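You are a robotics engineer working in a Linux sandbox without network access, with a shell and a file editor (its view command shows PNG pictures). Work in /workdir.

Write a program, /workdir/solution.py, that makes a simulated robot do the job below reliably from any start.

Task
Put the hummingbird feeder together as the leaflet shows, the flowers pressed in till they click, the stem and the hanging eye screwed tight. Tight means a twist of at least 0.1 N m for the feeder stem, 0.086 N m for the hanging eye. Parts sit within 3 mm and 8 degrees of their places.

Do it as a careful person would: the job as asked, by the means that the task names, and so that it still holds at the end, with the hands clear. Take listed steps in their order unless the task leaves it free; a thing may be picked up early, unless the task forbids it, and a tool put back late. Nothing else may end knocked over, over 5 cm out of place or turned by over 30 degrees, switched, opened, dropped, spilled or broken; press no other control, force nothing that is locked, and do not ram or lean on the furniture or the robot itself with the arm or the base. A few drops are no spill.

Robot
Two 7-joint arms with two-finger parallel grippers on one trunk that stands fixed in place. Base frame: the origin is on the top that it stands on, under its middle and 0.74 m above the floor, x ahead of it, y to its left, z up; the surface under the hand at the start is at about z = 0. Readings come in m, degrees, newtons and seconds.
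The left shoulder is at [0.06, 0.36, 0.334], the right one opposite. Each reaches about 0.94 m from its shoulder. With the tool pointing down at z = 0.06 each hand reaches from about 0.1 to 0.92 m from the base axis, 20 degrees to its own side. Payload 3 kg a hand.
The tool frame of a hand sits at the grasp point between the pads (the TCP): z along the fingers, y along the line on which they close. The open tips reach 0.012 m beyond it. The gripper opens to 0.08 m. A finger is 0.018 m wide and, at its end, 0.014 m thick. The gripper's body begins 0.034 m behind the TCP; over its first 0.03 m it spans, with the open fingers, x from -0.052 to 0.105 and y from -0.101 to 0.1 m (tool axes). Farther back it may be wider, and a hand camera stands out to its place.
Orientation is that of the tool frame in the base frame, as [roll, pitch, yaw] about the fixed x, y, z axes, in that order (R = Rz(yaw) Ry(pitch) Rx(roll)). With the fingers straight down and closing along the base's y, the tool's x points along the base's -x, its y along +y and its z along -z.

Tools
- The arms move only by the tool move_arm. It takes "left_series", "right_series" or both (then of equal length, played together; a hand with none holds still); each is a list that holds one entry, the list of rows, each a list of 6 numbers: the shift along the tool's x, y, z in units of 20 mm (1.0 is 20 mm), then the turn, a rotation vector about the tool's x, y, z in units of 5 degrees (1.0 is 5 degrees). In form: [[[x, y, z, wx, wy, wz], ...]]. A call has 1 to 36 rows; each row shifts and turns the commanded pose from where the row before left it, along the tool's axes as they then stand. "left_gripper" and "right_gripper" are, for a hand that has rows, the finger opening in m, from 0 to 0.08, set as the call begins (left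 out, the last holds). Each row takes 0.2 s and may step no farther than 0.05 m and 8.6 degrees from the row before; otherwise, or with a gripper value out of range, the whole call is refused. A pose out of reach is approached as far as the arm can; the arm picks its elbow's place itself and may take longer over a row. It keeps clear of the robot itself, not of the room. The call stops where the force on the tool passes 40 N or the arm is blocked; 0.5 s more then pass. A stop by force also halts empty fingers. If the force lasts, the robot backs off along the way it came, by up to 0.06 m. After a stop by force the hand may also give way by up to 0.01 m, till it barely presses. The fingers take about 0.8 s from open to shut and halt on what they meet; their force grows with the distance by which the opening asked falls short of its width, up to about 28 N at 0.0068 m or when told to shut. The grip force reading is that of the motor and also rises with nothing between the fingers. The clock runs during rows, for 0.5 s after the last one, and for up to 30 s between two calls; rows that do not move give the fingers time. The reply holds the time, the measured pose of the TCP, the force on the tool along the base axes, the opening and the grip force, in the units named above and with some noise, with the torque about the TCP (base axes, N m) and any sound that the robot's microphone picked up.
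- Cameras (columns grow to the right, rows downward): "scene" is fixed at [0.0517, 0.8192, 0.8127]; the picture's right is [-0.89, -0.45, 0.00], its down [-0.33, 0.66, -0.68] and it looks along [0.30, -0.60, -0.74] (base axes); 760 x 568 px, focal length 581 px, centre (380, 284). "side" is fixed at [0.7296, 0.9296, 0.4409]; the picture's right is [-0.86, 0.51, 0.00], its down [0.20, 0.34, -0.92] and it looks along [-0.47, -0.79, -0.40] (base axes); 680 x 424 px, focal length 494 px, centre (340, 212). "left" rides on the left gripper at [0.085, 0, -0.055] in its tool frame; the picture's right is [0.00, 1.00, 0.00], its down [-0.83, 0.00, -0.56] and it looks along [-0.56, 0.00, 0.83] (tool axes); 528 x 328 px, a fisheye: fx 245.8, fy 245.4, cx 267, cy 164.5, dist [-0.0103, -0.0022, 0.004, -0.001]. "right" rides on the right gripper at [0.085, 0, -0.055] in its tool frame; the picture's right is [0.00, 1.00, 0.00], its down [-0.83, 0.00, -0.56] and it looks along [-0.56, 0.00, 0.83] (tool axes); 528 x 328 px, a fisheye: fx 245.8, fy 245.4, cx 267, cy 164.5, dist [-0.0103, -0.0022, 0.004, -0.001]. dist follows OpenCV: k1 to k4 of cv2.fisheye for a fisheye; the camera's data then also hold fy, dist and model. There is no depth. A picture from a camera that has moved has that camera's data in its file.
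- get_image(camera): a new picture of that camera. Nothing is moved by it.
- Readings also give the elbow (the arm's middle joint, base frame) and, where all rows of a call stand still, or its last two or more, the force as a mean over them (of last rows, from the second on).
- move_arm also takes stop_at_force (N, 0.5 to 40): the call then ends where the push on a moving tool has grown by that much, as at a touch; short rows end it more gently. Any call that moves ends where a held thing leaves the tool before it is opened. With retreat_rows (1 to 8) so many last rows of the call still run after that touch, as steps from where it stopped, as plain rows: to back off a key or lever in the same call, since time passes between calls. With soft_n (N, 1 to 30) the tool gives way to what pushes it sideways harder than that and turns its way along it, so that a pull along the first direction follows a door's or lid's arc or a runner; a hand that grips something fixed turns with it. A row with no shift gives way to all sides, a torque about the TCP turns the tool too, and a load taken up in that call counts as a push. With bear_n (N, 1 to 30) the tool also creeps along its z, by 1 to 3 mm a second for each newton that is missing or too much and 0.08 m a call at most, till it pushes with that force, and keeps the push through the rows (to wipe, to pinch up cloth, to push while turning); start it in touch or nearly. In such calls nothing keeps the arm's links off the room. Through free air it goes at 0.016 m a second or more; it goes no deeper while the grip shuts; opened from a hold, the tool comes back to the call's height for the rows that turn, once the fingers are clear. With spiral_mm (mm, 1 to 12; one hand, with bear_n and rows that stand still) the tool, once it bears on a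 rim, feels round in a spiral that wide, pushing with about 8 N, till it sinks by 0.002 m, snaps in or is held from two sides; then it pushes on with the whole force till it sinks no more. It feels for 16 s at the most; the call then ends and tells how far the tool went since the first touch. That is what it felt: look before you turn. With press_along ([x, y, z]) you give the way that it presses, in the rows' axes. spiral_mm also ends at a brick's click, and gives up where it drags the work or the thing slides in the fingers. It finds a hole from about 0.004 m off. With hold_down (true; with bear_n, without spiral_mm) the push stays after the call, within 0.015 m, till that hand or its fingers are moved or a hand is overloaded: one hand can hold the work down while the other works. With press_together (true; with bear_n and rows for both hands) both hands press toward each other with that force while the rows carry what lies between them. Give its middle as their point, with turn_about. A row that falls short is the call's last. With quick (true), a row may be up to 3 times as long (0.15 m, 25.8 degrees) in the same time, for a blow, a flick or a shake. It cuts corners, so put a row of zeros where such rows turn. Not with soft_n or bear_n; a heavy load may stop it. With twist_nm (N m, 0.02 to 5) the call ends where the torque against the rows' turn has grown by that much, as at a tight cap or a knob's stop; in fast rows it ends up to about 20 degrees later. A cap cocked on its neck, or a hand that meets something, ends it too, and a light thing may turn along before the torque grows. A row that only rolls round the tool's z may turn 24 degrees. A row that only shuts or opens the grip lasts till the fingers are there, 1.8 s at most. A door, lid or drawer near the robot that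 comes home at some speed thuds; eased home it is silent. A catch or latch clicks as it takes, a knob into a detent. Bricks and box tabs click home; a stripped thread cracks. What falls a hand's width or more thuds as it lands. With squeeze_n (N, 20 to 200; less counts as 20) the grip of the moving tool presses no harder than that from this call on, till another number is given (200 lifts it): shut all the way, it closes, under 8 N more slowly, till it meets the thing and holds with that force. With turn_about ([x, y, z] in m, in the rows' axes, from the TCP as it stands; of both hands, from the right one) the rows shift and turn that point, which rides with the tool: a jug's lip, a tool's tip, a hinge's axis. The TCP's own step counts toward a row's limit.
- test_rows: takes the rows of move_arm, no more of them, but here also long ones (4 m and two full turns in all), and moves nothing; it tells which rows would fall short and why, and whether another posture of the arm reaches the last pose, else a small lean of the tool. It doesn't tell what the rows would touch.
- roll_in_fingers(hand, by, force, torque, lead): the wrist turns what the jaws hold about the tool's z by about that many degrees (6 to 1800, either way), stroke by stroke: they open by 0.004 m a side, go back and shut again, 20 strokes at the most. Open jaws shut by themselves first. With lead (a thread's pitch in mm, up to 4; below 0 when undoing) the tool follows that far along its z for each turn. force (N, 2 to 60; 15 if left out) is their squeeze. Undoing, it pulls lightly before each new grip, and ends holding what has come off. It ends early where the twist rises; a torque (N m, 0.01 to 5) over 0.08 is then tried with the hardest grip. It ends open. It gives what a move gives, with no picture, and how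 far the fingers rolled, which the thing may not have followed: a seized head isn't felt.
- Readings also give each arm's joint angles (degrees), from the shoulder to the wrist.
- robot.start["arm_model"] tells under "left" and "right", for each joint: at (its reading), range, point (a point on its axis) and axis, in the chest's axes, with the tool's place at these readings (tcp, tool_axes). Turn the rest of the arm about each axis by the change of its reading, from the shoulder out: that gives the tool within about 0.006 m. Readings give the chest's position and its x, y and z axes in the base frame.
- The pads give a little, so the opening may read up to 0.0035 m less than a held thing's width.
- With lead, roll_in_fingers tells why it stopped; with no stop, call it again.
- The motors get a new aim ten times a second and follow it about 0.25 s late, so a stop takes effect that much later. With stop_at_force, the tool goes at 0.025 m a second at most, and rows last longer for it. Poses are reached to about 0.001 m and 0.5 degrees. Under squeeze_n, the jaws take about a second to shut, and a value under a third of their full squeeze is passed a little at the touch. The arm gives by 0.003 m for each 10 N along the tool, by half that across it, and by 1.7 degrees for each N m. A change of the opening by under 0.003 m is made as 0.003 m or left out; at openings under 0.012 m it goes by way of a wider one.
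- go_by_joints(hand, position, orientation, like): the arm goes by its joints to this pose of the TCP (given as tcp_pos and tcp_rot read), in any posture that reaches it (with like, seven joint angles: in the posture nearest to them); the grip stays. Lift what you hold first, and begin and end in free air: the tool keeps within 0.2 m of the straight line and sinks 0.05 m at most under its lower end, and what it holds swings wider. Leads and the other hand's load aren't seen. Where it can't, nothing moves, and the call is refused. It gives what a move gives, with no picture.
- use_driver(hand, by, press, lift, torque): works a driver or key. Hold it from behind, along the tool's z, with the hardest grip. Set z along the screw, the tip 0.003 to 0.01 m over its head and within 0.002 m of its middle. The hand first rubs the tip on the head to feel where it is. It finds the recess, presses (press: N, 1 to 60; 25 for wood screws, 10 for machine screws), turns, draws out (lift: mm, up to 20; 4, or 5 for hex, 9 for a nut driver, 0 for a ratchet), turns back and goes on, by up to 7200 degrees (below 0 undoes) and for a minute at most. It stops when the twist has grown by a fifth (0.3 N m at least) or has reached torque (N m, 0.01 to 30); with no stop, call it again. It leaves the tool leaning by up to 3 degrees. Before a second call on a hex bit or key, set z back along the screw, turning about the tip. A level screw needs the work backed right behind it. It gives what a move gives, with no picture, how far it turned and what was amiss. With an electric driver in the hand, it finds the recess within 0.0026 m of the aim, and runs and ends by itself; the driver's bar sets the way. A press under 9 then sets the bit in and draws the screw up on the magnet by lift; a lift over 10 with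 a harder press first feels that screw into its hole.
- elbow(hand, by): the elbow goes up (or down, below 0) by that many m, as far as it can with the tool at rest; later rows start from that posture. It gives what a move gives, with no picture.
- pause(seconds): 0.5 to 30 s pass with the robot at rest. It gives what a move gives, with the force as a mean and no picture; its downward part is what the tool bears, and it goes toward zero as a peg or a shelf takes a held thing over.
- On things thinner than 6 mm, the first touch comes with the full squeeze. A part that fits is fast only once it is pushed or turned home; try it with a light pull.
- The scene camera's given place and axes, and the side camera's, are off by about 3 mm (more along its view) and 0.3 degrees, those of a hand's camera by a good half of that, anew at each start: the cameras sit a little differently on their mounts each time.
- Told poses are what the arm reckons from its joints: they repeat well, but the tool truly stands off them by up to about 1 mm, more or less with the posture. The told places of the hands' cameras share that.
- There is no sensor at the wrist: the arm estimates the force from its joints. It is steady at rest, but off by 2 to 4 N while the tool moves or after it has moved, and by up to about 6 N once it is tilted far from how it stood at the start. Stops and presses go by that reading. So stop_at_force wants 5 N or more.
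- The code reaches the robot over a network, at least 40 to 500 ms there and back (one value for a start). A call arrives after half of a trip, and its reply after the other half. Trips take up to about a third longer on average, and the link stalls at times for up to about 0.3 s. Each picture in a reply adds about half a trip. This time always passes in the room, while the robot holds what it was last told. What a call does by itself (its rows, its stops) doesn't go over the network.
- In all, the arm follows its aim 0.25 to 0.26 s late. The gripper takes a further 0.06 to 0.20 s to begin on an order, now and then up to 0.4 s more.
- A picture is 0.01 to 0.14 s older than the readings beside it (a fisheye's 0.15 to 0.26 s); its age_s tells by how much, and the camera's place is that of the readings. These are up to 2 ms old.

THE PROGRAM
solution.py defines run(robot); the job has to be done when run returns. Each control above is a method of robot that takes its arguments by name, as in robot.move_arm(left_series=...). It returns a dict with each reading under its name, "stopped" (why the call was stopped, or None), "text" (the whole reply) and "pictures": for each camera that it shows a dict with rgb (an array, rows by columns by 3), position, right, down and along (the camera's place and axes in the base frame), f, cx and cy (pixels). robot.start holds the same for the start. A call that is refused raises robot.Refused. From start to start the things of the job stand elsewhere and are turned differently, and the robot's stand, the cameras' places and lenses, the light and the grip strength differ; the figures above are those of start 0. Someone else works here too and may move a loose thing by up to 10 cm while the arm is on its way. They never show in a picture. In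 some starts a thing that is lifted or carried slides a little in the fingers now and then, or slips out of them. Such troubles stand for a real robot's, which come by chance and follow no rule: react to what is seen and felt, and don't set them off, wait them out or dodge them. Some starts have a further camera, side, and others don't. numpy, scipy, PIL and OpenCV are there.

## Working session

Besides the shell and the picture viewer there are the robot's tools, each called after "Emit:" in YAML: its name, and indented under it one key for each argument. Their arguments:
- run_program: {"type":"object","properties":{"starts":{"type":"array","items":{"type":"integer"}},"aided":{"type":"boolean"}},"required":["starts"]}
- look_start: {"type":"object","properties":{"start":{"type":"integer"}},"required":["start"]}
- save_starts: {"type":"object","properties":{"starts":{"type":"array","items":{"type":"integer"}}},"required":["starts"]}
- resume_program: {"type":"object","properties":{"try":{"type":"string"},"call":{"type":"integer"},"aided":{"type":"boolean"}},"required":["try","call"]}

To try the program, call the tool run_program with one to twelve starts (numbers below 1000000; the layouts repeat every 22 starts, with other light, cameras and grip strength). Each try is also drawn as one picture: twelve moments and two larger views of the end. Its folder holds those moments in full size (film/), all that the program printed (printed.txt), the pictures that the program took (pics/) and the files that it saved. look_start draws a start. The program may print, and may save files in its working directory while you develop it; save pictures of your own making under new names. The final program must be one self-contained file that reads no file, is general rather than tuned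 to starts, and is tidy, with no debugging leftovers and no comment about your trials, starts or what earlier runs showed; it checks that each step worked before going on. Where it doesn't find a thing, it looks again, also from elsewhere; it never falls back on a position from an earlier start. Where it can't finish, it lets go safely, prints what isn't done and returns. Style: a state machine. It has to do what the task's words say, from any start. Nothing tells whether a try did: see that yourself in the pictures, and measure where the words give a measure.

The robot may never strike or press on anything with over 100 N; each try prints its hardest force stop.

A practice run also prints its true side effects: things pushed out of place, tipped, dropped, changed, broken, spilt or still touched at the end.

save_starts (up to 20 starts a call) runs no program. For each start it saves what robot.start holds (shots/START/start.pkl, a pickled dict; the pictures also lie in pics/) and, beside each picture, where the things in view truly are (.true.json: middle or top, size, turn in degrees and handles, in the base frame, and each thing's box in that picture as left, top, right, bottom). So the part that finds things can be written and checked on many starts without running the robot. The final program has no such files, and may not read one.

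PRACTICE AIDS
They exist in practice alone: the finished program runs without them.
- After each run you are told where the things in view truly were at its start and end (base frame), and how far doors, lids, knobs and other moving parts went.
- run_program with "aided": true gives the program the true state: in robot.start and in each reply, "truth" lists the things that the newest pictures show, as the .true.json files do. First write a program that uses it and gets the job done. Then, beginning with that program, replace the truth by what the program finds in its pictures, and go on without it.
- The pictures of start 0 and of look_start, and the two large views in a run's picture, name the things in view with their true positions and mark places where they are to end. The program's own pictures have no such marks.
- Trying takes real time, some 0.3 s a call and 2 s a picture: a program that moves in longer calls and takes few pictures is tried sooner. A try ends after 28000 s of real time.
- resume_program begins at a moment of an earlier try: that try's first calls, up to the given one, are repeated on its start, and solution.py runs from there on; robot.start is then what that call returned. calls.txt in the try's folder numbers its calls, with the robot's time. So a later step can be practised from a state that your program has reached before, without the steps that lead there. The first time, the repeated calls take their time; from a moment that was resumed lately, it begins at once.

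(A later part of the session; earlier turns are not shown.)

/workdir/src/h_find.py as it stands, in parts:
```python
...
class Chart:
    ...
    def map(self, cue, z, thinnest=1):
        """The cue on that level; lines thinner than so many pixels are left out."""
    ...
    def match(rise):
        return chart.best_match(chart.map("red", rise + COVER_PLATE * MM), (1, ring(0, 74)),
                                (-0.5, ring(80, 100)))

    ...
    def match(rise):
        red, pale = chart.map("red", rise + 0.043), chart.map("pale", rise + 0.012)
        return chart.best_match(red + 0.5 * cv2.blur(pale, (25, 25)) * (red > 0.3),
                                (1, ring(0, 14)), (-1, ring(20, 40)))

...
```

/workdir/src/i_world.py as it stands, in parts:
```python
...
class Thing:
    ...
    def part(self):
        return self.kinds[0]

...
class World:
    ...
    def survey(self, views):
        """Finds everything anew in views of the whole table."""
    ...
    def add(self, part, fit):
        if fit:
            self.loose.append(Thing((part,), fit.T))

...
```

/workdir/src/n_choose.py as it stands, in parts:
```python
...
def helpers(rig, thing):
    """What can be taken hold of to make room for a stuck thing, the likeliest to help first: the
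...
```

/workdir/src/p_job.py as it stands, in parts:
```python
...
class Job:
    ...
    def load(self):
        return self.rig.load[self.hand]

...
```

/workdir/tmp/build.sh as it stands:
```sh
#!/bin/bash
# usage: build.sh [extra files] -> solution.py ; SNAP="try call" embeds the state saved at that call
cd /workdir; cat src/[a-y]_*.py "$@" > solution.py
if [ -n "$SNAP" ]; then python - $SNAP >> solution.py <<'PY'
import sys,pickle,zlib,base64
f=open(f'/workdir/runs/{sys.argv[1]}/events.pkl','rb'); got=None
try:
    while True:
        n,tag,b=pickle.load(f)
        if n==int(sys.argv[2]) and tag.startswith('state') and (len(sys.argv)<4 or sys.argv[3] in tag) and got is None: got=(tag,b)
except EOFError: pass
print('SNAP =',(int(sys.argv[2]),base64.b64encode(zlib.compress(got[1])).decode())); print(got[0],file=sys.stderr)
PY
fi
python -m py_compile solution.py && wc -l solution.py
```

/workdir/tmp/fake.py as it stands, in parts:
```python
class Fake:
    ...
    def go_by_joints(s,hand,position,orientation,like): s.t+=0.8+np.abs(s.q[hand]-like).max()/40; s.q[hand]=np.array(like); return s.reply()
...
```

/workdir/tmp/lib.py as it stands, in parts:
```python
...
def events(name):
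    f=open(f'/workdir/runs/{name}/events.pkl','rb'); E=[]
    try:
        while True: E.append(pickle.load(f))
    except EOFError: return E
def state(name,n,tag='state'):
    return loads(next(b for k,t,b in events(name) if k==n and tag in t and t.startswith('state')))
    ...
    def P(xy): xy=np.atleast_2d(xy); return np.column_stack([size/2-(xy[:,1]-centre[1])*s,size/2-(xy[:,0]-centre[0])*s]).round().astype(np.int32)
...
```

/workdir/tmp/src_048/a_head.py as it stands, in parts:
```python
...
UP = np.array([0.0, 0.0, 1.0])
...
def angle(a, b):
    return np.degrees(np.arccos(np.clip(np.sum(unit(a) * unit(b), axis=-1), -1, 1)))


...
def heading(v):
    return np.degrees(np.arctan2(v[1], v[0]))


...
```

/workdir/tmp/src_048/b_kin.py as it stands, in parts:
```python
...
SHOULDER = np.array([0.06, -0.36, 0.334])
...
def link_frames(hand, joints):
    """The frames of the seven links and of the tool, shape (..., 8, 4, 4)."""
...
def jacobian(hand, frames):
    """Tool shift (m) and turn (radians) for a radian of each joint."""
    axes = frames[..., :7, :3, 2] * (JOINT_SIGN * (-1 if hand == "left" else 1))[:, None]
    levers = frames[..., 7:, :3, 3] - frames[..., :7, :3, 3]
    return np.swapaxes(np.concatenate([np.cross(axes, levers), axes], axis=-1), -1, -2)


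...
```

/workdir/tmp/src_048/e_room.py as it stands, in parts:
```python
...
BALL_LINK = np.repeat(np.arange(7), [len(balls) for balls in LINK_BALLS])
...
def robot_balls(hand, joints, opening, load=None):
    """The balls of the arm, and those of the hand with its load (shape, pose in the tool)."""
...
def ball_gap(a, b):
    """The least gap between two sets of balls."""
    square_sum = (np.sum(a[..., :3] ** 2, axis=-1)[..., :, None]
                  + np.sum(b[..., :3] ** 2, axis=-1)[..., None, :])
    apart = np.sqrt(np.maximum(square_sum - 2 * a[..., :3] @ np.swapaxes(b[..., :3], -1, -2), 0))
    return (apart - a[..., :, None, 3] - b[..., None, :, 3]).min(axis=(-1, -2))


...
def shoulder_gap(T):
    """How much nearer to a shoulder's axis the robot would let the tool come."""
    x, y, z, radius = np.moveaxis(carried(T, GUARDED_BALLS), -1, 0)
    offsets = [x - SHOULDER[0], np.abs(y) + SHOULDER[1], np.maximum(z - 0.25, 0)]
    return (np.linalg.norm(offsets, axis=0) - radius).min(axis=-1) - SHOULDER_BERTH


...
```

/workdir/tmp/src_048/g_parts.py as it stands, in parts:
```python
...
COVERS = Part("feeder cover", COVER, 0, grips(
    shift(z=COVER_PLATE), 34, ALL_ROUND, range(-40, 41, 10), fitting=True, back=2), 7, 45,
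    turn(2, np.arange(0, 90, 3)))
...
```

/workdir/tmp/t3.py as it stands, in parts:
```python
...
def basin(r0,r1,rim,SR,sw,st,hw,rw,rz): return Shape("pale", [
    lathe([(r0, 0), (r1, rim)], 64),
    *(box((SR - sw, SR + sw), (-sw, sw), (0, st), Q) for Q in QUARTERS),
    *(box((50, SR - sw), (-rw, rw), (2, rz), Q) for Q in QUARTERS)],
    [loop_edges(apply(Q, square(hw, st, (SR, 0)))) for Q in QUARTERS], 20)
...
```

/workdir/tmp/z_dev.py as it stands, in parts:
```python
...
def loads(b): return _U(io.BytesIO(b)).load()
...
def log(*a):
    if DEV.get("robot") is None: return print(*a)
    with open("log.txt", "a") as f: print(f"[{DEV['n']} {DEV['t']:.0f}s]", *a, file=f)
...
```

```bash
cd /workdir; for d in runs/03[3-9]_* runs/04[0-8]_*; do [ -f $d/log.txt ] || continue; r=$(grep -c REFUSED $d/log.txt); n=$(grep -c "no way for its" $d/log.txt); [ $r -gt 1 -o $n -gt 0 ] && echo "$d refused $r noway $n"; done; grep -h REFUSED runs/03[3-9]_*/log.txt runs/04[0-8]_*/log.txt | sed 's/.*moved //' | awk '{print}' | cut -c1-110 | sort | uniq | head -90
```

```text
runs/033_start111 refused 9 noway 0
runs/033_start130 refused 2 noway 0
runs/034_start5 refused 1 noway 1
runs/035_start228 refused 0 noway 1
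runs/035_start231 refused 2 noway 0
runs/035_start232 refused 23 noway 4
runs/036_start318 refused 0 noway 1
runs/036_start325 refused 2 noway 0
runs/040_start338 refused 0 noway 1
runs/040_start340 refused 11 noway 2
runs/040_start345 refused 12 noway 3
runs/040_start349 refused 2 noway 0
runs/040_start350 refused 4 noway 0
runs/043_start355 refused 5 noway 1
runs/044_start384 refused 9 noway 2
runs/046_start400 refused 0 noway 22
runs/046_start401 refused 8 noway 2
runs/046_start403 refused 0 noway 19
runs/046_start404 refused 0 noway 1
runs/048_start602 refused 0 noway 1
runs/048_start604 refused 21 noway 5
left [   4.    -0.4   -7.6  106.8   -3.2   97.2 -101.7] [-38. -18.   8. 131. -12.  93. -29.]
left [   4.    -0.4   -7.6  106.8   -3.2   97.2 -101.7] [-39. -10.  10.  82. -17. 132. -38.]
left [  23.9    9.4   -2.   131.4   10.4   61.9 -164.8] [-38. -18.   8. 131. -12.  93. -29.]
left [  23.9    9.4   -2.   131.4   10.4   61.9 -164.8] [-39. -17.   8. 103. -14. 118. -35.]
left [  24.6   -7.8    5.5  128.5   63.6   49.6 -167.4] [ 62.  -2. -22. 161.  21.  33.  31.]
left [  36.6  -57.   -48.7  163.8  -13.9   73.8 -105.8] [-38. -18.   8. 131. -12.  93. -29.]
left [  36.6  -57.   -48.7  163.8  -13.9   73.8 -105.8] [-39. -10.  10.  82. -17. 132. -38.]
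left [  36.6  -57.   -48.7  163.8  -13.9   73.8 -105.8] [-39. -17.   8. 103. -14. 118. -35.]
left [  43.2  -16.1   29.6  144.3  -16.3   79.9 -117.6] [ -7.  16.  28. 162. -73. 147. -36.]
left [  51.4   -8.4  -22.7  132.3   83.3   51.2 -182.8] [ 66.  23.   5. 125.  -4.  33.  -5.]
left [ -45.7   32.8   72.7  117.1  -27.2   99.  -109.1] [-38. -18.   8. 131. -12.  93. -29.]
left [ -45.7   32.8   72.7  117.1  -27.2   99.  -109.1] [-39. -17.   8. 103. -14. 118. -35.]
left [ -45.7   32.8   72.7  117.1  -27.2   99.  -109.1] [-44.  17.  52. 112. -23. 106. -84.]
left [ -49.    50.7   95.4  121.9  -32.6   92.9 -132.9] [-44.  16.  52. 126. -22.  93. -81.]
left [ 11.6 -11.8  45.8 109.1  41.5  34.1 -36.6] [ 65.  -8.   9. 170. 134.  17.  27.]
left [ 15.9  -0.9  50.5 123.9  61.3  10.7 -61.4] [ 65.  -8.   9. 170. 134.  17.  27.]
left [ 17.4 -48.  -23.9 155.9 -20.9  84.3 -65.6] [-38. -18.   8. 131. -12.  93. -29.]
left [ 23.4  -4.9  25.5 156.5 -48.8  94.1  -0.7] [  0.  11.  21. 161. -73. 130.  36.]
left [ 27.3  17.2 -43.8 147.3  31.7  24.3  97.9] [ 38.  -8.  -8. 130.  57.  47. -97.]
left [ 28.2 -16.8  10.8 128.5  42.7  27.4   5. ] [  57.    1.  -18.  158.  144.  -13. -109.]
left [ 33.5 -11.4   8.9 134.5  57.6  17.3 -10.4] [  57.    1.  -18.  158.  144.  -13. -109.]
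left [ 35.1 -13.2  -0.4 127.4  64.6  22.7 -20.7] [ 95.   2. -35. 160. 140. -17. -73.]
left [ 37.5  -2.5   7.5 134.2  84.3  11.5 -37.5] [  57.    1.  -18.  158.  144.  -13. -109.]
left [ 38.5  -7.4  -2.4 130.3  86.2  19.1 -43.5] [  57.    1.  -18.  158.  144.  -13. -109.]
left [ 38.5  -7.4  -2.4 130.3  86.2  19.1 -43.5] [ 95.   2. -35. 160. 140. -17. -73.]
left [ 44.9 -19.4  -2.8 142.   46.5  15.    8.6] [106. -10. -66. 167. 109. -14. -93.]
left [ 58.  -10.4 -12.  141.7  80.    7.  -24.2] [106. -10. -66. 167. 109. -14. -93.]
left [ 58.9  -6.5 -13.1 139.8  94.7   7.6 -38.7] [ 95.   2. -35. 160. 140. -17. -73.]
left [ 67.4 -16.8 -29.  144.4  69.2  13.3 -31.9] [106. -10. -66. 167. 109. -14. -93.]
left [-12.8   6.3   0.5 156.8 -34.1  56.8 -15. ] [ 77. -23. -47. 131.  63.  46.  79.]
left [-12.8   6.3   0.5 156.8 -34.1  56.8 -15. ] [ 81. -16. -54. 135.  75.  48.  63.]
left [-37.1 -18.1   6.9 130.5 -12.4  93.  -29.1] [ -14.  -25.   25.  152. -110.   91.   61.]
left [-51.8 -10.3 -15.9 163.9  -3.3  79.    5.3] [-75.  18. -69. 160.  14.  71.  28.]
right [  17.9   16.8  -93.6  158.9 -129.6   -8.2  -73.2] [ 14.   4. -23. 140. -69.  29. -34.]
right [  27.5  -14.5   -3.9  124.    95.2   66.9 -110.8] [ 52.  12.   2. 110.   0.  57.  47.]
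right [  27.5  -14.5   -3.9  124.    95.2   66.9 -110.8] [ 52.  29.   1. 115.   0.  36.  47.]
right [  27.5  -14.5   -3.9  124.    95.2   66.9 -110.8] [ 87.  35. -34. 114.  31.  40.  27.]
right [  28.1   -2.9   -5.8  134.6  103.2   72.  -133.8] [ 52.  12.   2. 110.   0.  57.  47.]
right [  28.1   -2.9   -5.8  134.6  103.2   72.  -133.8] [ 52.  29.   1. 115.   0.  36.  47.]
right [  39.9   13.3    6.5  147.2  -11.3   72.4 -201.3] [102. -11. -33. 126. -33.  57.  27.]
right [  48.9   -4.8  -23.1  145.7  109.5   71.2 -160.7] [ 81.   0.  -4. 140.  -0.  39. -12.]
right [ -13.1   10.1  -63.3  159.4 -127.5    1.4  -77.9] [ 29.  10. -54. 145. -87.   1. -48.]
right [ -18.6    4.4  -28.7  157.8 -164.5  -32.7  -76.5] [ -22.   -4.  -10.  152. -130.    7.  -45.]
right [ -18.6    4.4  -28.7  157.8 -164.5  -32.7  -76.5] [ -24.    1.  -19.  139. -128.    9.  -67.]
right [ -18.6    4.4  -28.7  157.8 -164.5  -32.7  -76.5] [-28.  -7. -10. 144. -88.  30. -53.]
right [ -18.6    4.4  -28.7  157.8 -164.5  -32.7  -76.5] [-29.  -6. -10. 130. -89.  43. -56.]
right [ -19.1    5.7  -28.6  157.8 -163.   -31.7  -78.4] [   2.   -6.  -40.  134. -116.   -3.  -65.]
right [ -19.1    5.7  -28.6  157.8 -163.   -31.7  -78.4] [   2.  -10.  -27.  133. -125.    8.  -40.]
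right [ -19.1    5.7  -28.6  157.8 -163.   -31.7  -78.4] [  -4.    1.  -18.  135. -144.   -7.  -47.]
right [ -19.1    5.7  -28.6  157.8 -163.   -31.7  -78.4] [ 56.   8. -71. 136. -73.  43. -16.]
right [ -23.7   12.2  -26.3  157.8 -155.5  -27.3  -88.3] [  -9.   -2.  -31.  134. -116.    1.  -69.]
right [ -23.7   12.2  -26.3  157.8 -155.5  -27.3  -88.3] [ -13.   -4.  -17.  137. -132.    6.  -48.]
right [ -23.7   12.2  -26.3  157.8 -155.5  -27.3  -88.3] [ -16.    5.  -28.  146. -116.    2.  -61.]
right [ -23.7   12.2  -26.3  157.8 -155.5  -27.3  -88.3] [ -17.   -1.  -24.  133. -121.    3.  -66.]
right [ -23.7   12.2  -26.3  157.8 -155.5  -27.3  -88.3] [ -22.   -2.  -10.  138. -139.    5.  -48.]
right [ -23.7   12.2  -26.3  157.8 -155.5  -27.3  -88.3] [ -25.    5.  -19.  144. -116.    8.  -53.]
right [ -23.7   12.2  -26.3  157.8 -155.5  -27.3  -88.3] [ -29.   -1.  -25.  138. -113.    3.  -66.]
right [ -23.7   12.2  -26.3  157.8 -155.5  -27.3  -88.3] [ -37.    0.  -17.  138. -118.    4.  -63.]
right [ -25.4   11.5  -23.8  158.  -157.   -26.9  -86.4] [  -5.   -2.  -36.  134. -113.    0.  -70.]
right [ -25.4   11.5  -23.8  158.  -157.   -26.9  -86.4] [  -6.   -6.  -23.  135. -125.    9.  -46.]
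right [ -25.4   11.5  -23.8  158.  -157.   -26.9  -86.4] [ -14.   -3.  -27.  134. -119.    1.  -66.]
right [ -25.4   11.5  -23.8  158.  -157.   -26.9  -86.4] [ -17.    2.   -5.  133. -142.   -4.  -50.]
right [ -25.4   11.5  -23.8  158.  -157.   -26.9  -86.4] [ -18.   -5.  -13.  138. -135.    6.  -46.]
right [ -25.4   11.5  -23.8  158.  -157.   -26.9  -86.4] [ -21.    4.  -24.  146. -117.    3.  -57.]
right [ -25.4   11.5  -23.8  158.  -157.   -26.9  -86.4] [ -25.   -1.  -29.  139. -110.    2.  -68.]
right [ -26.4   10.9   14.   135.1 -108.1  -10.1  -64.9] [  3.  15.  29. 105. -63.   0. -62.]
right [ -35.4   46.    73.2  155.  -116.5   23.4   59.2] [-59.  35. 102. 162. -82.  17.  36.]
right [ -45.5    4.6   10.8  168.4 -144.2  -18.7  -69.9] [  3.   7.  -4. 150. -80.  11. -28.]
right [ -45.5    4.6   10.8  168.4 -144.2  -18.7  -69.9] [  4.  -0.  -4. 144. -80.  24. -29.]
right [ -45.5    4.6   10.8  168.4 -144.2  -18.7  -69.9] [ -12.    4.   18.  131. -154.   15.  -49.]
right [ -45.5    4.6   10.8  168.4 -144.2  -18.7  -69.9] [ -3. -36. -30. 150. -74.   2.   9.]
right [ -45.5    4.6   10.8  168.4 -144.2  -18.7  -69.9] [ -36.   -6.   33.  135. -122.   -5.  -54.]
right [ -45.5    4.6   10.8  168.4 -144.2  -18.7  -69.9] [ -38.   12.   26.  149. -104.    4.  -34.]
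right [ -45.5    4.6   10.8  168.4 -144.2  -18.7  -69.9] [-12.  -4.   8. 139. -99.  -0. -48.]
right [ -45.5    4.6   10.8  168.4 -144.2  -18.7  -69.9] [-33.   3.  33. 148. -81.  18. -28.]
right [ -45.9    2.8  -15.   161.  -159.   -29.2  -64.8] [   2.  -20.  -10.  154.  -85.   35. -110.]
right [ -45.9    2.8  -15.   161.  -159.   -29.2  -64.8] [ -38.   -9.  -20.  159. -119.    2.  -87.]
right [ -50.     8.7  -13.8  161.5 -151.9  -24.   -75.3] [ -15.   -3.    0.  134. -117.  -11.  -59.]
right [ -50.     8.7  -13.8  161.5 -151.9  -24.   -75.3] [ -18.   -1.  -16.  138. -109.   -4.  -60.]
right [ -50.     8.7  -13.8  161.5 -151.9  -24.   -75.3] [ -36.    2.  -18.  148. -112.    6.  -51.]
right [ -50.     8.7  -13.8  161.5 -151.9  -24.   -75.3] [ -41.   -6.    1.  138. -135.   12.  -35.]
right [ -50.     8.7  -13.8  161.5 -151.9  -24.   -75.3] [ -43.    3.   -9.  145. -112.   12.  -44.]
right [ -50.     8.7  -13.8  161.5 -151.9  -24.   -75.3] [ 16. -25. -40. 159. -78.   2.  -2.]
right [ -50.     8.7  -13.8  161.5 -151.9  -24.   -75.3] [-12. -31. -26. 157. -94.   0.  22.]
right [ -50.     8.7  -13.8  161.5 -151.9  -24.   -75.3] [-52. -22. -10. 145. -84.  18.   3.]
right [ -52.1    6.1   -4.3  165.8 -150.   -20.7  -70.9] [-15.   7.  25. 146. -81.   7. -77.]
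right [ 13.9 -11.  -18.7 168.2 150.5 -32.9  52. ] [  1. -11. -12. 147. 109.   8.  29.]
right [ 13.9 -11.  -18.7 168.2 150.5 -32.9  52. ] [ -3. -17. -13. 150.  83.  10.  18.]
right [ 13.9 -11.  -18.7 168.2 150.5 -32.9  52. ] [-12. -14.  -5. 136.  68.  43.   9.]
right [ 13.9 -11.  -18.7 168.2 150.5 -32.9  52. ] [-12. -15.  -5. 149.  69.  30.  12.]
```

```bash
cd /workdir; export OMP_NUM_THREADS=1 OPENBLAS_NUM_THREADS=1
cat > tmp/t91.py <<'E'
exec(open('/workdir/tmp/lib.py').read())
np.set_printoptions(precision=3)
for n in (246,334):
  job=state('048_start606',n,'make_room'); print([(t.part.name,t.centre) for t in helpers(job.rig,job.thing)])
for name in ('048_start605','048_start607'):
  E=events(name)
  i=next(i for i,(k,t,b) in enumerate(E) if t=='survey' and k>400)
  V=loads(E[i][2]); job=loads(next(b for kk,tt,b in E[i::-1] if tt.startswith('state'))); w=job.world
  print(w.basin[:2,3],heading(w.basin[:,0])); w.survey(V); print('  after',w.basin[:2,3],heading(w.basin[:,0]),len(w.seated),[(t.centre,angle(t.T[:3,2],UP)) for t in w.loose if t.part is COVERS])
E
python tmp/t91.py; SNAP="048_start606 321 choose" tmp/build.sh tmp/z_dev.py; grep -n "^32[0-2]" runs/048_start606/calls.txt | cut -c1-100
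```

```text
[('feeder stem', array([ 0.56 , -0.61 ,  0.045])), ('feeding flower', array([ 0.223, -0.545,  0.013]))]
[('feeding flower', array([ 0.216, -0.542,  0.012])), ('feeding flower', array([ 0.239, -0.561,  0.038]))]
[ 0.298 -0.172] 1.8489500432957633
  survey [(' cover', 295, -173), (' guard', 428, 70), ('r stem', 408, -470), ('flower', 482, -328), ('flower', 342, -673), ('flower', 430, 240), ('flower', 175, -544), ('flower', 210, -593), ('bead', 393, 317), ('bead', 418, -91)]
  after [ 0.296 -0.172] 2.677247199505985e-16 4 [(array([ 0.295, -0.173,  0.038]), np.float64(1.753401150666417))]
[0.211 0.052] -15.423471741470994
  survey [(' cover', 212, 51), (' guard', 451, 240), ('r stem', 429, -242), ('flower', 398, -24), ('flower', 397, -78), ('flower', 575, 266), ('flower', 196, -315), ('flower', 471, -436), ('bead', 632, 363), ('bead', 343, 515)]
  after [0.212 0.052] -14.000000000000007 4 [(array([0.212, 0.051, 0.042]), np.float64(1.3159242344325264))]
3300 solution.py
320:320 523.8 s pause
321:321 524.0 s get_image
322:322 536.4 s go_by_joints
state choose
```

Emit:
resume_program:
  try: "048_start606"
  call: 321
  aided: true

```text
start 606: the program ran to its end; ended at 1952 s after 949 calls; force stops 0; side effects: none; picture: runs/049_start606/film.png
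truly, at the start (base frame, m): feeder basin middle [0.353, -0.25, 0.032], turned -2.0 degrees; feeder cover middle [0.213, -0.01, 0.011], turned 29.0 degrees; perch middle [0.466, -0.508, 0.014], turned 101.0 degrees; perch middle [0.295, -0.709, 0.009], turned -135.0 degrees; perch middle [0.119, -0.461, 0.009], turned 75.0 degrees; perch middle [0.185, -0.377, 0.009], turned -54.0 degrees; rain guard middle [0.448, 0.003, 0.024], turned -87.0 degrees; bead middle [0.471, 0.235, 0.009], turned 145.0 degrees; ant moat middle [0.31, 0.169, 0.015], turned -127.0 degrees; feeding flower middle [0.361, -0.112, 0.012], turned -118.0 degrees; feeding flower middle [0.502, -0.465, 0.012], turned 73.0 degrees; feeding flower middle [0.223, -0.545, 0.014], turned -122.0 degrees; feeding flower middle [0.172, -0.636, 0.012], turned -114.0 degrees; feeder stem middle [0.408, -0.468, 0.081], turned -90.0 degrees; hanging eye middle [0.422, 0.177, 0.012], turned -166.0 degrees; leaflet middle [0.657, -0.205, 0.133], turned -89.0 degrees
truly, at the end (base frame, m): feeder basin middle [0.359, -0.255, 0.032], turned -2.0 degrees; feeder cover middle [0.359, -0.255, 0.045], turned 87.0 degrees; perch middle [0.255, -0.251, 0.028], turned 178.0 degrees; perch middle [0.462, -0.26, 0.028], turned -2.0 degrees; perch middle [0.355, -0.359, 0.028], turned -92.0 degrees; perch middle [0.363, -0.152, 0.028], turned 88.0 degrees; rain guard middle [0.359, -0.256, 0.126], turned -163.0 degrees; bead middle [0.359, -0.256, 0.159], turned 83.0 degrees; ant moat middle [0.359, -0.256, 0.183], turned -156.0 degrees; feeding flower middle [0.362, -0.202, 0.044], turned -83.0 degrees; feeding flower middle [0.412, -0.258, 0.044], turned 67.0 degrees; feeding flower middle [0.306, -0.253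, 0.044], turned -33.0 degrees; feeding flower middle [0.357, -0.308, 0.044], turned -42.0 degrees; feeder stem middle [0.359, -0.255, 0.131], turned -25.0 degrees; hanging eye middle [0.359, -0.255, 0.218], turned 170.0 degrees; drying block middle [0.335, -0.505, 0.013], turned -90.0 degrees
seated 14 t 1952 cpu 113 ['340 make_room: there is no room to take the hanging eye', '432 put_down: the right arm has no way for its next move', '432 put_down: the right arm has no way for its next move'] 3
```

```bash
cd /workdir; grep -v "  fit" runs/049_start606/log.txt | awk -F'[][ ]' '$2<=520' | cut -c1-170 | head -70
```

```text
[321 0s] CHOOSE -> INSPECT  cpu 0
[328 537s] INSPECT -> FETCH ('perch', array([ 0.2 , -0.44,  0.01]), 'tilt 36') cpu 2
[328 537s] FETCH -> MAKE_ROOM right cpu 0
[328 537s] MAKE_ROOM -> CHOOSE  cpu 0
[328 537s] CHOOSE -> INSPECT  cpu 0
[334 546s] INSPECT -> FETCH ('perch', array([ 0.2 , -0.44,  0.01]), 'tilt 37') cpu 2
[334 546s] FETCH -> MAKE_ROOM right cpu 0
[334 546s] MAKE_ROOM -> INSPECT  cpu 0
[340 562s] INSPECT -> FETCH ('hanging eye', array([ 0.23, -0.55,  0.01]), 'tilt 126') cpu 3
[340 562s] FETCH -> MAKE_ROOM right cpu 3
[340 562s] MAKE_ROOM SETBACK there is no room to take the hanging eye 
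[344 573s] RECOVER -> SURVEY  cpu 0
[367 606s]   survey [(' cover', 212, -10), (' guard', 447, 2), ('r stem', 560, -612), ('perch', 201, -440), ('flower', 359, -112), ('flower', 500, -465), ('flower', 171, 
[367 606s] SURVEY -> CHOOSE  cpu 9
[367 606s] CHOOSE -> INSPECT  cpu 0
[373 627s] INSPECT -> FETCH ('perch', array([ 0.2 , -0.44,  0.01]), 'tilt 35') cpu 2
[373 627s] FETCH -> MAKE_ROOM right cpu 0
[373 627s] MAKE_ROOM -> INSPECT  cpu 0
[380 638s] INSPECT -> FETCH ('feeder stem', array([ 0.56, -0.61,  0.04]), 'tilt 0') cpu 2
[391 655s] FETCH -> RAKE right cpu 2
[401 672s] RAKE -> PUT_DOWN  cpu 1
[407 681s] PUT_DOWN -> INSPECT  cpu 0
[414 691s] INSPECT -> CHOOSE ('feeder stem', array([ 0.56, -0.67,  0.04]), 'tilt 0') cpu 1
[414 691s] CHOOSE -> INSPECT  cpu 0
[420 703s] INSPECT -> FETCH ('perch', array([ 0.2 , -0.46,  0.01]), 'tilt 37') cpu 3
[431 723s] FETCH -> PUT_DOWN right cpu 1
[431 723s] REFUSED go_by_joints was refused: it found no way there; nothing moved right [ -32.9   10.    12.6  158.9  155.1  -25.  -101.5] [ 41.   0. -15. 157.  91.   6. 
[431 723s] REFUSED go_by_joints was refused: it found no way there; nothing moved right [ -32.9   10.    12.6  158.9  155.1  -25.  -101.5] [-13.   4.  40. 150.  88. -10. 
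[432 726s] REFUSED go_by_joints was refused: it found no way there; nothing moved right [  1.1   0.5  17.2 140.   98.1 -11.7 -53.4] [ 66.  -9. -10. 119.  48.   2. -13.]
[432 726s] REFUSED go_by_joints was refused: it found no way there; nothing moved right [  1.1   0.5  17.2 140.   98.1 -11.7 -53.4] [ 30.  14.  -3. 141. -29.  28.  27.]
[432 726s] PUT_DOWN SETBACK the right arm has no way for its next move 
[432 726s] REFUSED go_by_joints was refused: it found no way there; nothing moved right [  1.1   0.5  17.2 140.   98.1 -11.7 -53.4] [ 61.  17. -32. 142. -12.  25.  15.]
[432 726s] REFUSED go_by_joints was refused: it found no way there; nothing moved right [  1.1   0.5  17.2 140.   98.1 -11.7 -53.4] [ 66. -10. -35. 137. -24.  55.  19.]
[432 726s] REFUSED go_by_joints was refused: it found no way there; nothing moved right [  1.1   0.5  17.2 140.   98.1 -11.7 -53.4] [ 20.   3.  12. 142.  58.   4. -14.]
[432 726s] REFUSED go_by_joints was refused: it found no way there; nothing moved right [  1.1   0.5  17.2 140.   98.1 -11.7 -53.4] [ -0.  -9. -17. 134.  58.  28. -26.]
[432 726s] PUT_DOWN SETBACK the right arm has no way for its next move 
[433 730s] RECOVER -> CHOOSE  cpu 0
[433 730s] CHOOSE -> ALIGN  cpu 0
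[433 730s] ALIGN -> HAND_OVER  cpu 0
[433 730s] HAND_OVER -> PUT_DOWN  cpu 0
[439 739s] PUT_DOWN -> INSPECT  cpu 0
[445 747s] INSPECT -> FETCH ('perch', array([ 0.47, -0.17,  0.01]), 'tilt 35') cpu 1
[458 767s] FETCH -> ALIGN left cpu 1
[470 788s] ALIGN -> INSERT  cpu 1
[471 790s] INSERT -> RELEASE  cpu 0
[474 795s] RELEASE -> CHECK  cpu 0
[477 796s] CHECK -> CHOOSE  cpu 0
[477 796s] CHOOSE -> REVIEW  cpu 0
[488 817s] REVIEW -> CHOOSE  cpu 0
[488 817s] CHOOSE -> INSPECT  cpu 0
[494 825s] INSPECT -> FETCH ('feeder cover', array([ 0.21, -0.01,  0.01]), 'tilt 0') cpu 1
[508 848s] FETCH -> ALIGN left cpu 1
[520 866s] ALIGN -> INSERT  cpu 3
```

View /workdir/runs/049_start606/film.png

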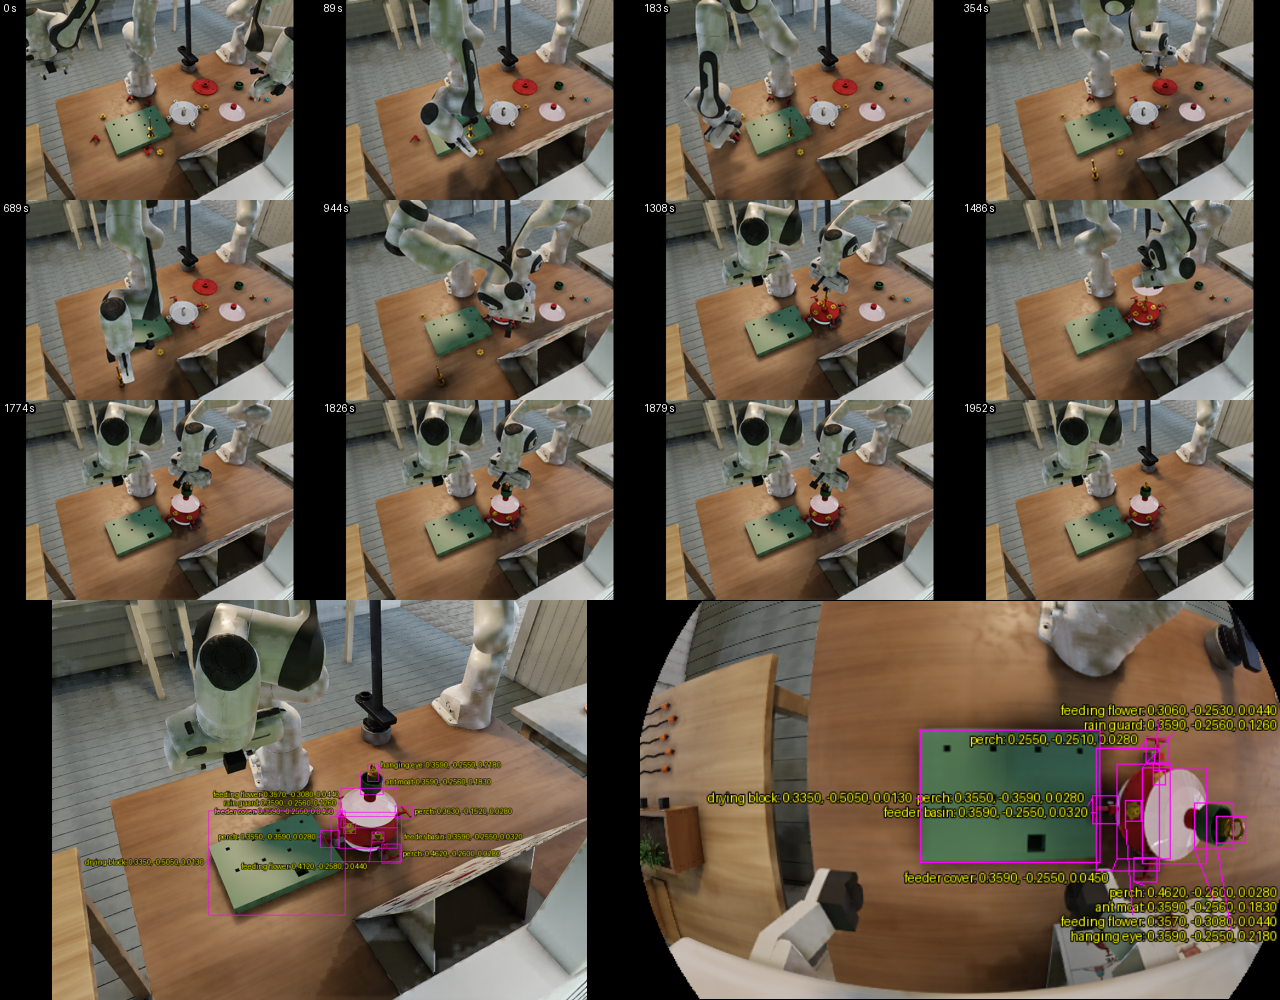

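```bash
cd /workdir; export OMP_NUM_THREADS=1 OPENBLAS_NUM_THREADS=1; cat > tmp/t94.py <<'E'
exec(open('/workdir/tmp/lib.py').read())
import re
np.set_printoptions(precision=0)
ref=set(); acc=[]
for d in sorted(glob.glob('/workdir/runs/03[3-9]_*')+glob.glob('/workdir/runs/04*')):
    if not os.path.exists(d+'/log.txt'): continue
    for l in open(d+'/log.txt'):
        m=re.search(r'REFUSED go_by_joints.*moved (\w+) \[(.*?)\] \[(.*?)\]',l)
        if m: ref.add((m[1],tuple(map(float,m[2].split())),tuple(map(float,m[3].split()))))
    gb={int(l.split()[0]):l.split()[2] for l in open(d+'/moves.txt') if ' go_by_joints ' in l}
    cur={}; n=None
    for l in open(d+'/texts.txt'):
        m=re.match(r'(\d+) ',l)
        if m: n=int(m[1])
        m=re.match(r'(left|right)_joint angles: \[(.*)\]',l)
        if m:
            q=tuple(map(float,m[2].split(',')))
            if gb.get(n)==m[1] and m[1] in cur: acc.append((m[1],cur[m[1]],q))
            cur[m[1]]=q
print(len(ref),len(acc))
pickle.dump((list(ref),acc),open('/workdir/tmp/legs.pkl','wb'))
def seg(p,a,b):
    d=b-a; t=np.clip(((p-a)*d).sum(-1)/(d*d).sum(-1),0,1); return np.linalg.norm(p-a-t[...,None]*d,axis=-1)
def feats(a,b):
    Q=np.linspace(a,b,25); F=link_frames('right',Q); P=F[...,:3,3]
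    base=np.array([0.06,-0.36,0]); top=SHOULDER
    f={}
    for nm,k in (('wrist',5),('l7',6),('tcp',7)):
        f[nm+'-col']=seg(P[:,k],base,top)
        f[nm+'-upper']=seg(P[:,k],P[:,1],P[:,2])
        f[nm+'-mast']=seg(P[:,k],np.array([0,0,0.]),np.array([-0.15,0,0.9]))
    f['shgap']=shoulder_gap(F[:,7]); f['elbow-mast']=seg(P[:,3],np.array([0,0,0.]),np.array([-0.15,0,0.9]))
    f['-stray']=-seg(P[:,7],P[0,7],P[-1,7]+1e-6); f['sink']=P[:,7,2]-min(P[0,7,2],P[-1,7,2])
    f['tcpz']=P[:,7,2]
    J=jacobian('right',F); f['sv']=np.linalg.svd(J,compute_uv=False)[:,-1]
    return {k:v.min()*1000 for k,v in f.items()}|{'svgoal':f['sv'][-1]*1000,'svstart':f['sv'][0]*1000}
A=[feats(a,b) for h,a,b in acc]; R=[feats(a,b) for h,a,b in ref]
for k in A[0]:
    x=np.array([f[k] for f in A]); y=np.array([f[k] for f in R])
    print('%-12s'%k,'acc',np.percentile(x,[0,0.1,1,5,50]),'ref',np.percentile(y,[0,10,25,50,75,90]))
E
python tmp/t94.py
```

```text
117 23122
wrist-col    acc [211. 232. 239. 269. 445.] ref [235. 242. 251. 296. 307. 443.]
wrist-upper  acc [214. 233. 240. 269. 427.] ref [235. 245. 256. 298. 310. 425.]
wrist-mast   acc [141. 162. 190. 231. 510.] ref [215. 321. 444. 546. 648. 658.]
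l7-col       acc [172. 234. 303. 339. 496.] ref [173. 173. 197. 221. 368. 494.]
l7-upper     acc [173. 241. 304. 341. 491.] ref [173. 178. 205. 225. 380. 490.]
l7-mast      acc [112. 144. 194. 257. 565.] ref [215. 343. 494. 519. 575. 608.]
tcp-col      acc [142. 157. 220. 287. 390.] ref [145. 164. 174. 178. 331. 489.]
tcp-upper    acc [142. 201. 264. 314. 411.] ref [236. 266. 293. 300. 371. 519.]
tcp-mast     acc [ 87. 158. 189. 235. 494.] ref [186. 344. 433. 503. 515. 552.]
shgap        acc [ -1.   3.  19.  55. 239.] ref [ -2.   4.   5.  22. 114. 247.]
elbow-mast   acc [133. 181. 254. 291. 375.] ref [243. 345. 376. 415. 447. 473.]
-stray       acc [-120. -118. -111.  -89.  -24.] ref [-117.  -92.  -71.  -54.  -38.  -23.]
sink         acc [-37. -30. -19.  -6.   0.] ref [-27.  -5.  -3.  -0.   0.   0.]
tcpz         acc [ 40.  60.  76.  80. 186.] ref [ 74.  87.  91. 102. 146. 251.]
sv           acc [  0.   8.  39.  76. 177.] ref [  0.   2.   7.  12.  94. 180.]
svgoal       acc [  2.  21.  54.  99. 198.] ref [  4.  31.  49.  77. 148. 197.]
svstart      acc [  0.  20.  55. 100. 197.] ref [  2.  76.  87. 105. 151. 201.]
```

```bash
cd /workdir; export OMP_NUM_THREADS=1 OPENBLAS_NUM_THREADS=1; cat > tmp/t95.py <<'E'
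exec(open('/workdir/tmp/lib.py').read())
np.set_printoptions(precision=0)
ref,acc=pickle.load(open('/workdir/tmp/legs.pkl','rb'))
def seg(p,a,b):
    d=b-a; t=np.clip(((p-a)*d).sum(-1)/(d*d).sum(-1),0,1); return np.linalg.norm(p-a-t[...,None]*d,axis=-1)
rows=[]
for tag,L in (('R',ref),('A',acc)):
  for h,a,b in L:
    if a[5]>15 and b[5]>15: continue
    Q=np.linspace(a,b,25); F=link_frames('right',Q); P=F[...,:3,3]
    l7=seg(P[:,6],np.array([0.06,-0.36,0]),SHOULDER)*1000; sg=shoulder_gap(F[:,7])*1000
    det=np.linalg.svd(jacobian('right',F),compute_uv=False)[:,-1]*1000
    arm,hand=robot_balls('right',Q,0.08)
    g=np.minimum(ball_gap(hand,arm[:,BALL_LINK<=2]),ball_gap(arm[:,BALL_LINK>=4],arm[:,BALL_LINK<=1]))*1000
    rows.append((tag,a,b,l7[0],l7.min(),l7[-1],sg[0],sg.min(),det.min(),g[0],g.min(),np.abs(np.subtract(a,b)).max()))
for r in rows:
    if min(r[1][5],r[2][5])<-5: print(r[0],np.array(r[1]),np.array(r[2]),'l7 %.0f %.0f %.0f sh %.0f %.0f sv %.0f g %.0f %.0f dq %.0f'%r[3:])
E
python tmp/t95.py > tmp/o0.txt; grep -c ^A tmp/o0.txt; grep -c ^R tmp/o0.txt; grep ^A tmp/o0.txt | tr -s ' ' | head -50; grep ^R tmp/o0.txt | tr -s ' ' | awk 'NR%3==0' | head -25
```

```text
25
81
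A [ 4. -9. -17. 165. 74. 19. -63.] [ 35. 6. -32. 167. 151. -18. 61.] l7 307 175 175 sh 125 7 sv 9 g 83 24 dq 124
A [-28. -13. 18. 166. 164. -33. 33.] [-14. -13. -13. 154. 138. 8. 6.] l7 175 175 282 sh 5 5 sv 47 g 38 38 dq 40
A [ -21. -8. 4. 162. 75. 13. -146.] [-33. 12. 18. 157. 156. -26. -97.] l7 322 225 225 sh 167 18 sv 5 g 91 59 dq 81
A [ -39. 4. 22. 158. 162. -32. -107.] [-36. -7. 13. 144. 74. 30. -67.] l7 221 221 423 sh 16 16 sv 2 g 54 54 dq 88
A [ -30. 18. 50. 154. -126. -10. -125.] [ 32. 10. -7. 132. -56. 42. -48.] l7 279 279 505 sh 137 137 sv 49 g 98 98 dq 77
A [ -19. -10. -2. 169. -9. 33. -192.] [ -50. 10. -17. 160. -152. -24. -80.] l7 326 210 210 sh 137 23 sv 6 g 73 57 dq 143
A [ -46. 3. -15. 161. -159. -29. -65.] [ -15. -3. 6. 162. -118. -14. -102.] l7 205 205 248 sh 23 23 sv 17 g 64 64 dq 41
A [ -15. -3. 6. 162. -118. -14. -102.] [ 30. -8. 13. 161. -83. 2. -133.] l7 248 248 309 sh 131 131 sv 5 g 72 65 dq 45
A [ 36. -20. -61. 170. -37. 39. -170.] [ -59. 7. -2. 165. -151. -21. -74.] l7 312 186 186 sh 121 9 sv 5 g 47 23 dq 115
A [ -52. 6. -4. 166. -150. -21. -71.] [ -26. 11. 14. 135. -108. -10. -65.] l7 181 181 402 sh 5 5 sv 14 g 42 42 dq 42
A [ -26. 11. 14. 135. -108. -10. -65.] [ 8. 21. 21. 130. -74. 4. -63.] l7 402 402 479 sh 319 319 sv 14 g 141 141 dq 35
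A [ -15. 2. -7. 162. 75. 3. -143.] [-42. 13. 19. 155. 158. -27. -92.] l7 313 233 233 sh 145 12 sv 7 g 90 56 dq 83
A [-39. 18. 18. 156. 152. -24. -85.] [-38. -0. 12. 138. 120. -6. -63.] l7 230 230 374 sh 10 10 sv 8 g 55 55 dq 32
A [-38. -0. 12. 138. 120. -6. -63.] [-46. -18. 18. 121. 88. 12. -42.] l7 374 374 512 sh 284 284 sv 21 g 143 143 dq 33
A [ -16. -10. -5. 169. -10. 33. -192.] [ -29. 13. -22. 156. -157. -27. -89.] l7 327 232 232 sh 137 12 sv 8 g 73 57 dq 147
A [ -25. 12. -24. 158. -157. -27. -86.] [ -13. 10. -63. 159. -128. 1. -78.] l7 219 219 249 sh 3 3 sv 23 g 48 47 dq 40
A [ 18. 17. -94. 159. -130. -8. -73.] [ 23. 4. -49. 136. -112. -1. -54.] l7 249 249 397 sh 125 125 sv 21 g 55 55 dq 44
A [ -22. -10. 12. 165. -108. 2. -71.] [ -48. 6. 10. 167. -148. -19. -70.] l7 253 178 178 sh 150 8 sv 6 g 57 44 dq 39
A [ -43. -3. 11. 168. -150. -26. -61.] [ 25. 9. -24. 150. -71. 8. -32.] l7 172 172 387 sh 5 5 sv 4 g 40 40 dq 79
A [ -16. -10. -5. 169. -10. 33. -191.] [ -26. 13. -25. 156. -156. -27. -90.] l7 327 231 231 sh 137 12 sv 8 g 73 57 dq 146
A [ -18. 4. -29. 158. -165. -33. -76.] [ -7. -2. 6. 129. -145. -15. -55.] l7 220 220 388 sh 4 4 sv 23 g 47 47 dq 35
A [ -7. -2. 6. 129. -145. -15. -55.] [ -1. -9. 46. 101. -121. 4. -41.] l7 388 388 554 sh 315 315 sv 12 g 161 161 dq 40
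A [ 1. -26. 32. 164. 54. 8. -169.] [ -16. -8. 23. 162. 99. -8. -128.] l7 328 277 277 sh 216 159 sv 6 g 85 85 dq 44
A [ -16. -8. 23. 162. 99. -8. -128.] [ -28. 11. 10. 156. 157. -26. -102.] l7 277 227 227 sh 159 20 sv 5 g 90 56 dq 58
A [ -33. 10. 13. 159. 155. -25. -102.] [ 1. 0. 17. 140. 98. -12. -53.] l7 215 215 390 sh 6 6 sv 2 g 43 43 dq 57
R [ 24. 5. -27. 168. 149. -18. 58.] [ 67. -2. -21. 158. 81. 1. -20.] l7 174 174 328 sh 6 6 sv 3 g 28 28 dq 78
R [ -25. 12. -24. 158. -157. -27. -86.] [ -21. 4. -24. 146. -117. 3. -57.] l7 219 219 345 sh 3 3 sv 16 g 48 48 dq 40
R [-28. -13. 18. 166. 164. -33. 33.] [ 45. -1. -39. 154. 100. 6. 1.] l7 175 175 327 sh 5 5 sv 14 g 38 38 dq 73
R [ 1. 0. 17. 140. 98. -12. -53.] [ 30. 14. -3. 141. -29. 28. 27.] l7 390 390 474 sh 286 256 sv 2 g 140 138 dq 127
R [ -50. 9. -14. 162. -152. -24. -75.] [-52. -22. -10. 145. -84. 18. 3.] l7 203 203 403 sh 22 22 sv 6 g 62 62 dq 78
R [ -50. 9. -14. 162. -152. -24. -75.] [ -36. 2. -18. 148. -112. 6. -51.] l7 203 203 343 sh 22 22 sv 12 g 62 62 dq 40
R [ -33. 10. 13. 159. 155. -25. -102.] [-13. 4. 40. 150. 88. -10. -66.] l7 215 215 354 sh 6 6 sv 1 g 43 43 dq 67
R [ 38. -7. -2. 130. 86. 19. -44.] [ 95. 2. -35. 160. 140. -17. -73.] l7 476 228 228 sh 380 65 sv 3 g 158 65 dq 56
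R [ -25. 12. -24. 158. -157. -27. -86.] [ -14. -3. -27. 134. -119. 1. -66.] l7 219 219 402 sh 3 3 sv 6 g 48 48 dq 38
R [ -19. 4. -29. 158. -164. -33. -76.] [ -24. 1. -19. 139. -128. 9. -67.] l7 221 221 373 sh 4 4 sv 8 g 47 47 dq 42
R [ 24. -4. -28. 168. 148. -26. 56.] [ 2. -3. 7. 156. 86. 8. 17.] l7 173 173 336 sh 6 6 sv 5 g 26 26 dq 62
R [ 1. 0. 17. 140. 98. -12. -53.] [ 66. -10. -35. 137. -24. 55. 19.] l7 390 390 493 sh 286 264 sv 2 g 140 140 dq 122
R [ -50. 9. -14. 162. -152. -24. -75.] [ 16. -25. -40. 159. -78. 2. -2.] l7 203 203 327 sh 22 22 sv 11 g 62 59 dq 74
R [ -24. 12. -26. 158. -156. -27. -88.] [ -13. -4. -17. 137. -132. 6. -48.] l7 221 221 377 sh 4 4 sv 9 g 49 49 dq 40
R [ 45. -19. -3. 142. 46. 15. 9.] [106. -10. -66. 167. 109. -14. -93.] l7 456 232 232 sh 354 48 sv 10 g 135 42 dq 102
R [ -25. 12. -24. 158. -157. -27. -86.] [ -25. -1. -29. 139. -110. 2. -68.] l7 219 219 389 sh 3 3 sv 8 g 48 48 dq 47
R [ -25. 12. -24. 158. -157. -27. -86.] [ -18. -5. -13. 138. -135. 6. -46.] l7 219 219 368 sh 3 3 sv 7 g 48 48 dq 40
R [ -25. 12. -24. 158. -157. -27. -86.] [ -5. -2. -36. 134. -113. 0. -70.] l7 219 219 409 sh 3 3 sv 6 g 48 48 dq 44
R [ 14. -11. -19. 168. 150. -33. 52.] [-12. -15. -5. 149. 69. 30. 12.] l7 173 173 403 sh 5 5 sv 22 g 33 33 dq 82
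R [ 24. 5. -27. 168. 149. -18. 58.] [ 22. 2. -13. 156. 85. 11. 18.] l7 174 174 338 sh 6 6 sv 11 g 28 28 dq 64
R [ -24. 12. -26. 158. -156. -27. -88.] [ -9. -2. -31. 134. -116. 1. -69.] l7 221 221 406 sh 4 4 sv 7 g 49 49 dq 40
R [ 14. -11. -19. 168. 150. -33. 52.] [ -3. -17. -13. 150. 83. 10. 18.] l7 173 173 373 sh 5 5 sv 20 g 33 33 dq 68
R [ -19. 4. -29. 158. -164. -33. -76.] [ -22. -4. -10. 152. -130. 7. -45.] l7 221 221 299 sh 4 4 sv 3 g 47 47 dq 40
R [ 35. -13. -0. 127. 65. 23. -21.] [ 95. 2. -35. 160. 140. -17. -73.] l7 515 228 228 sh 412 65 sv 2 g 164 65 dq 75
R [ -19. 4. -29. 158. -164. -33. -76.] [-29. -6. -10. 130. -89. 43. -56.] l7 221 221 490 sh 4 4 sv 4 g 47 47 dq 76
```

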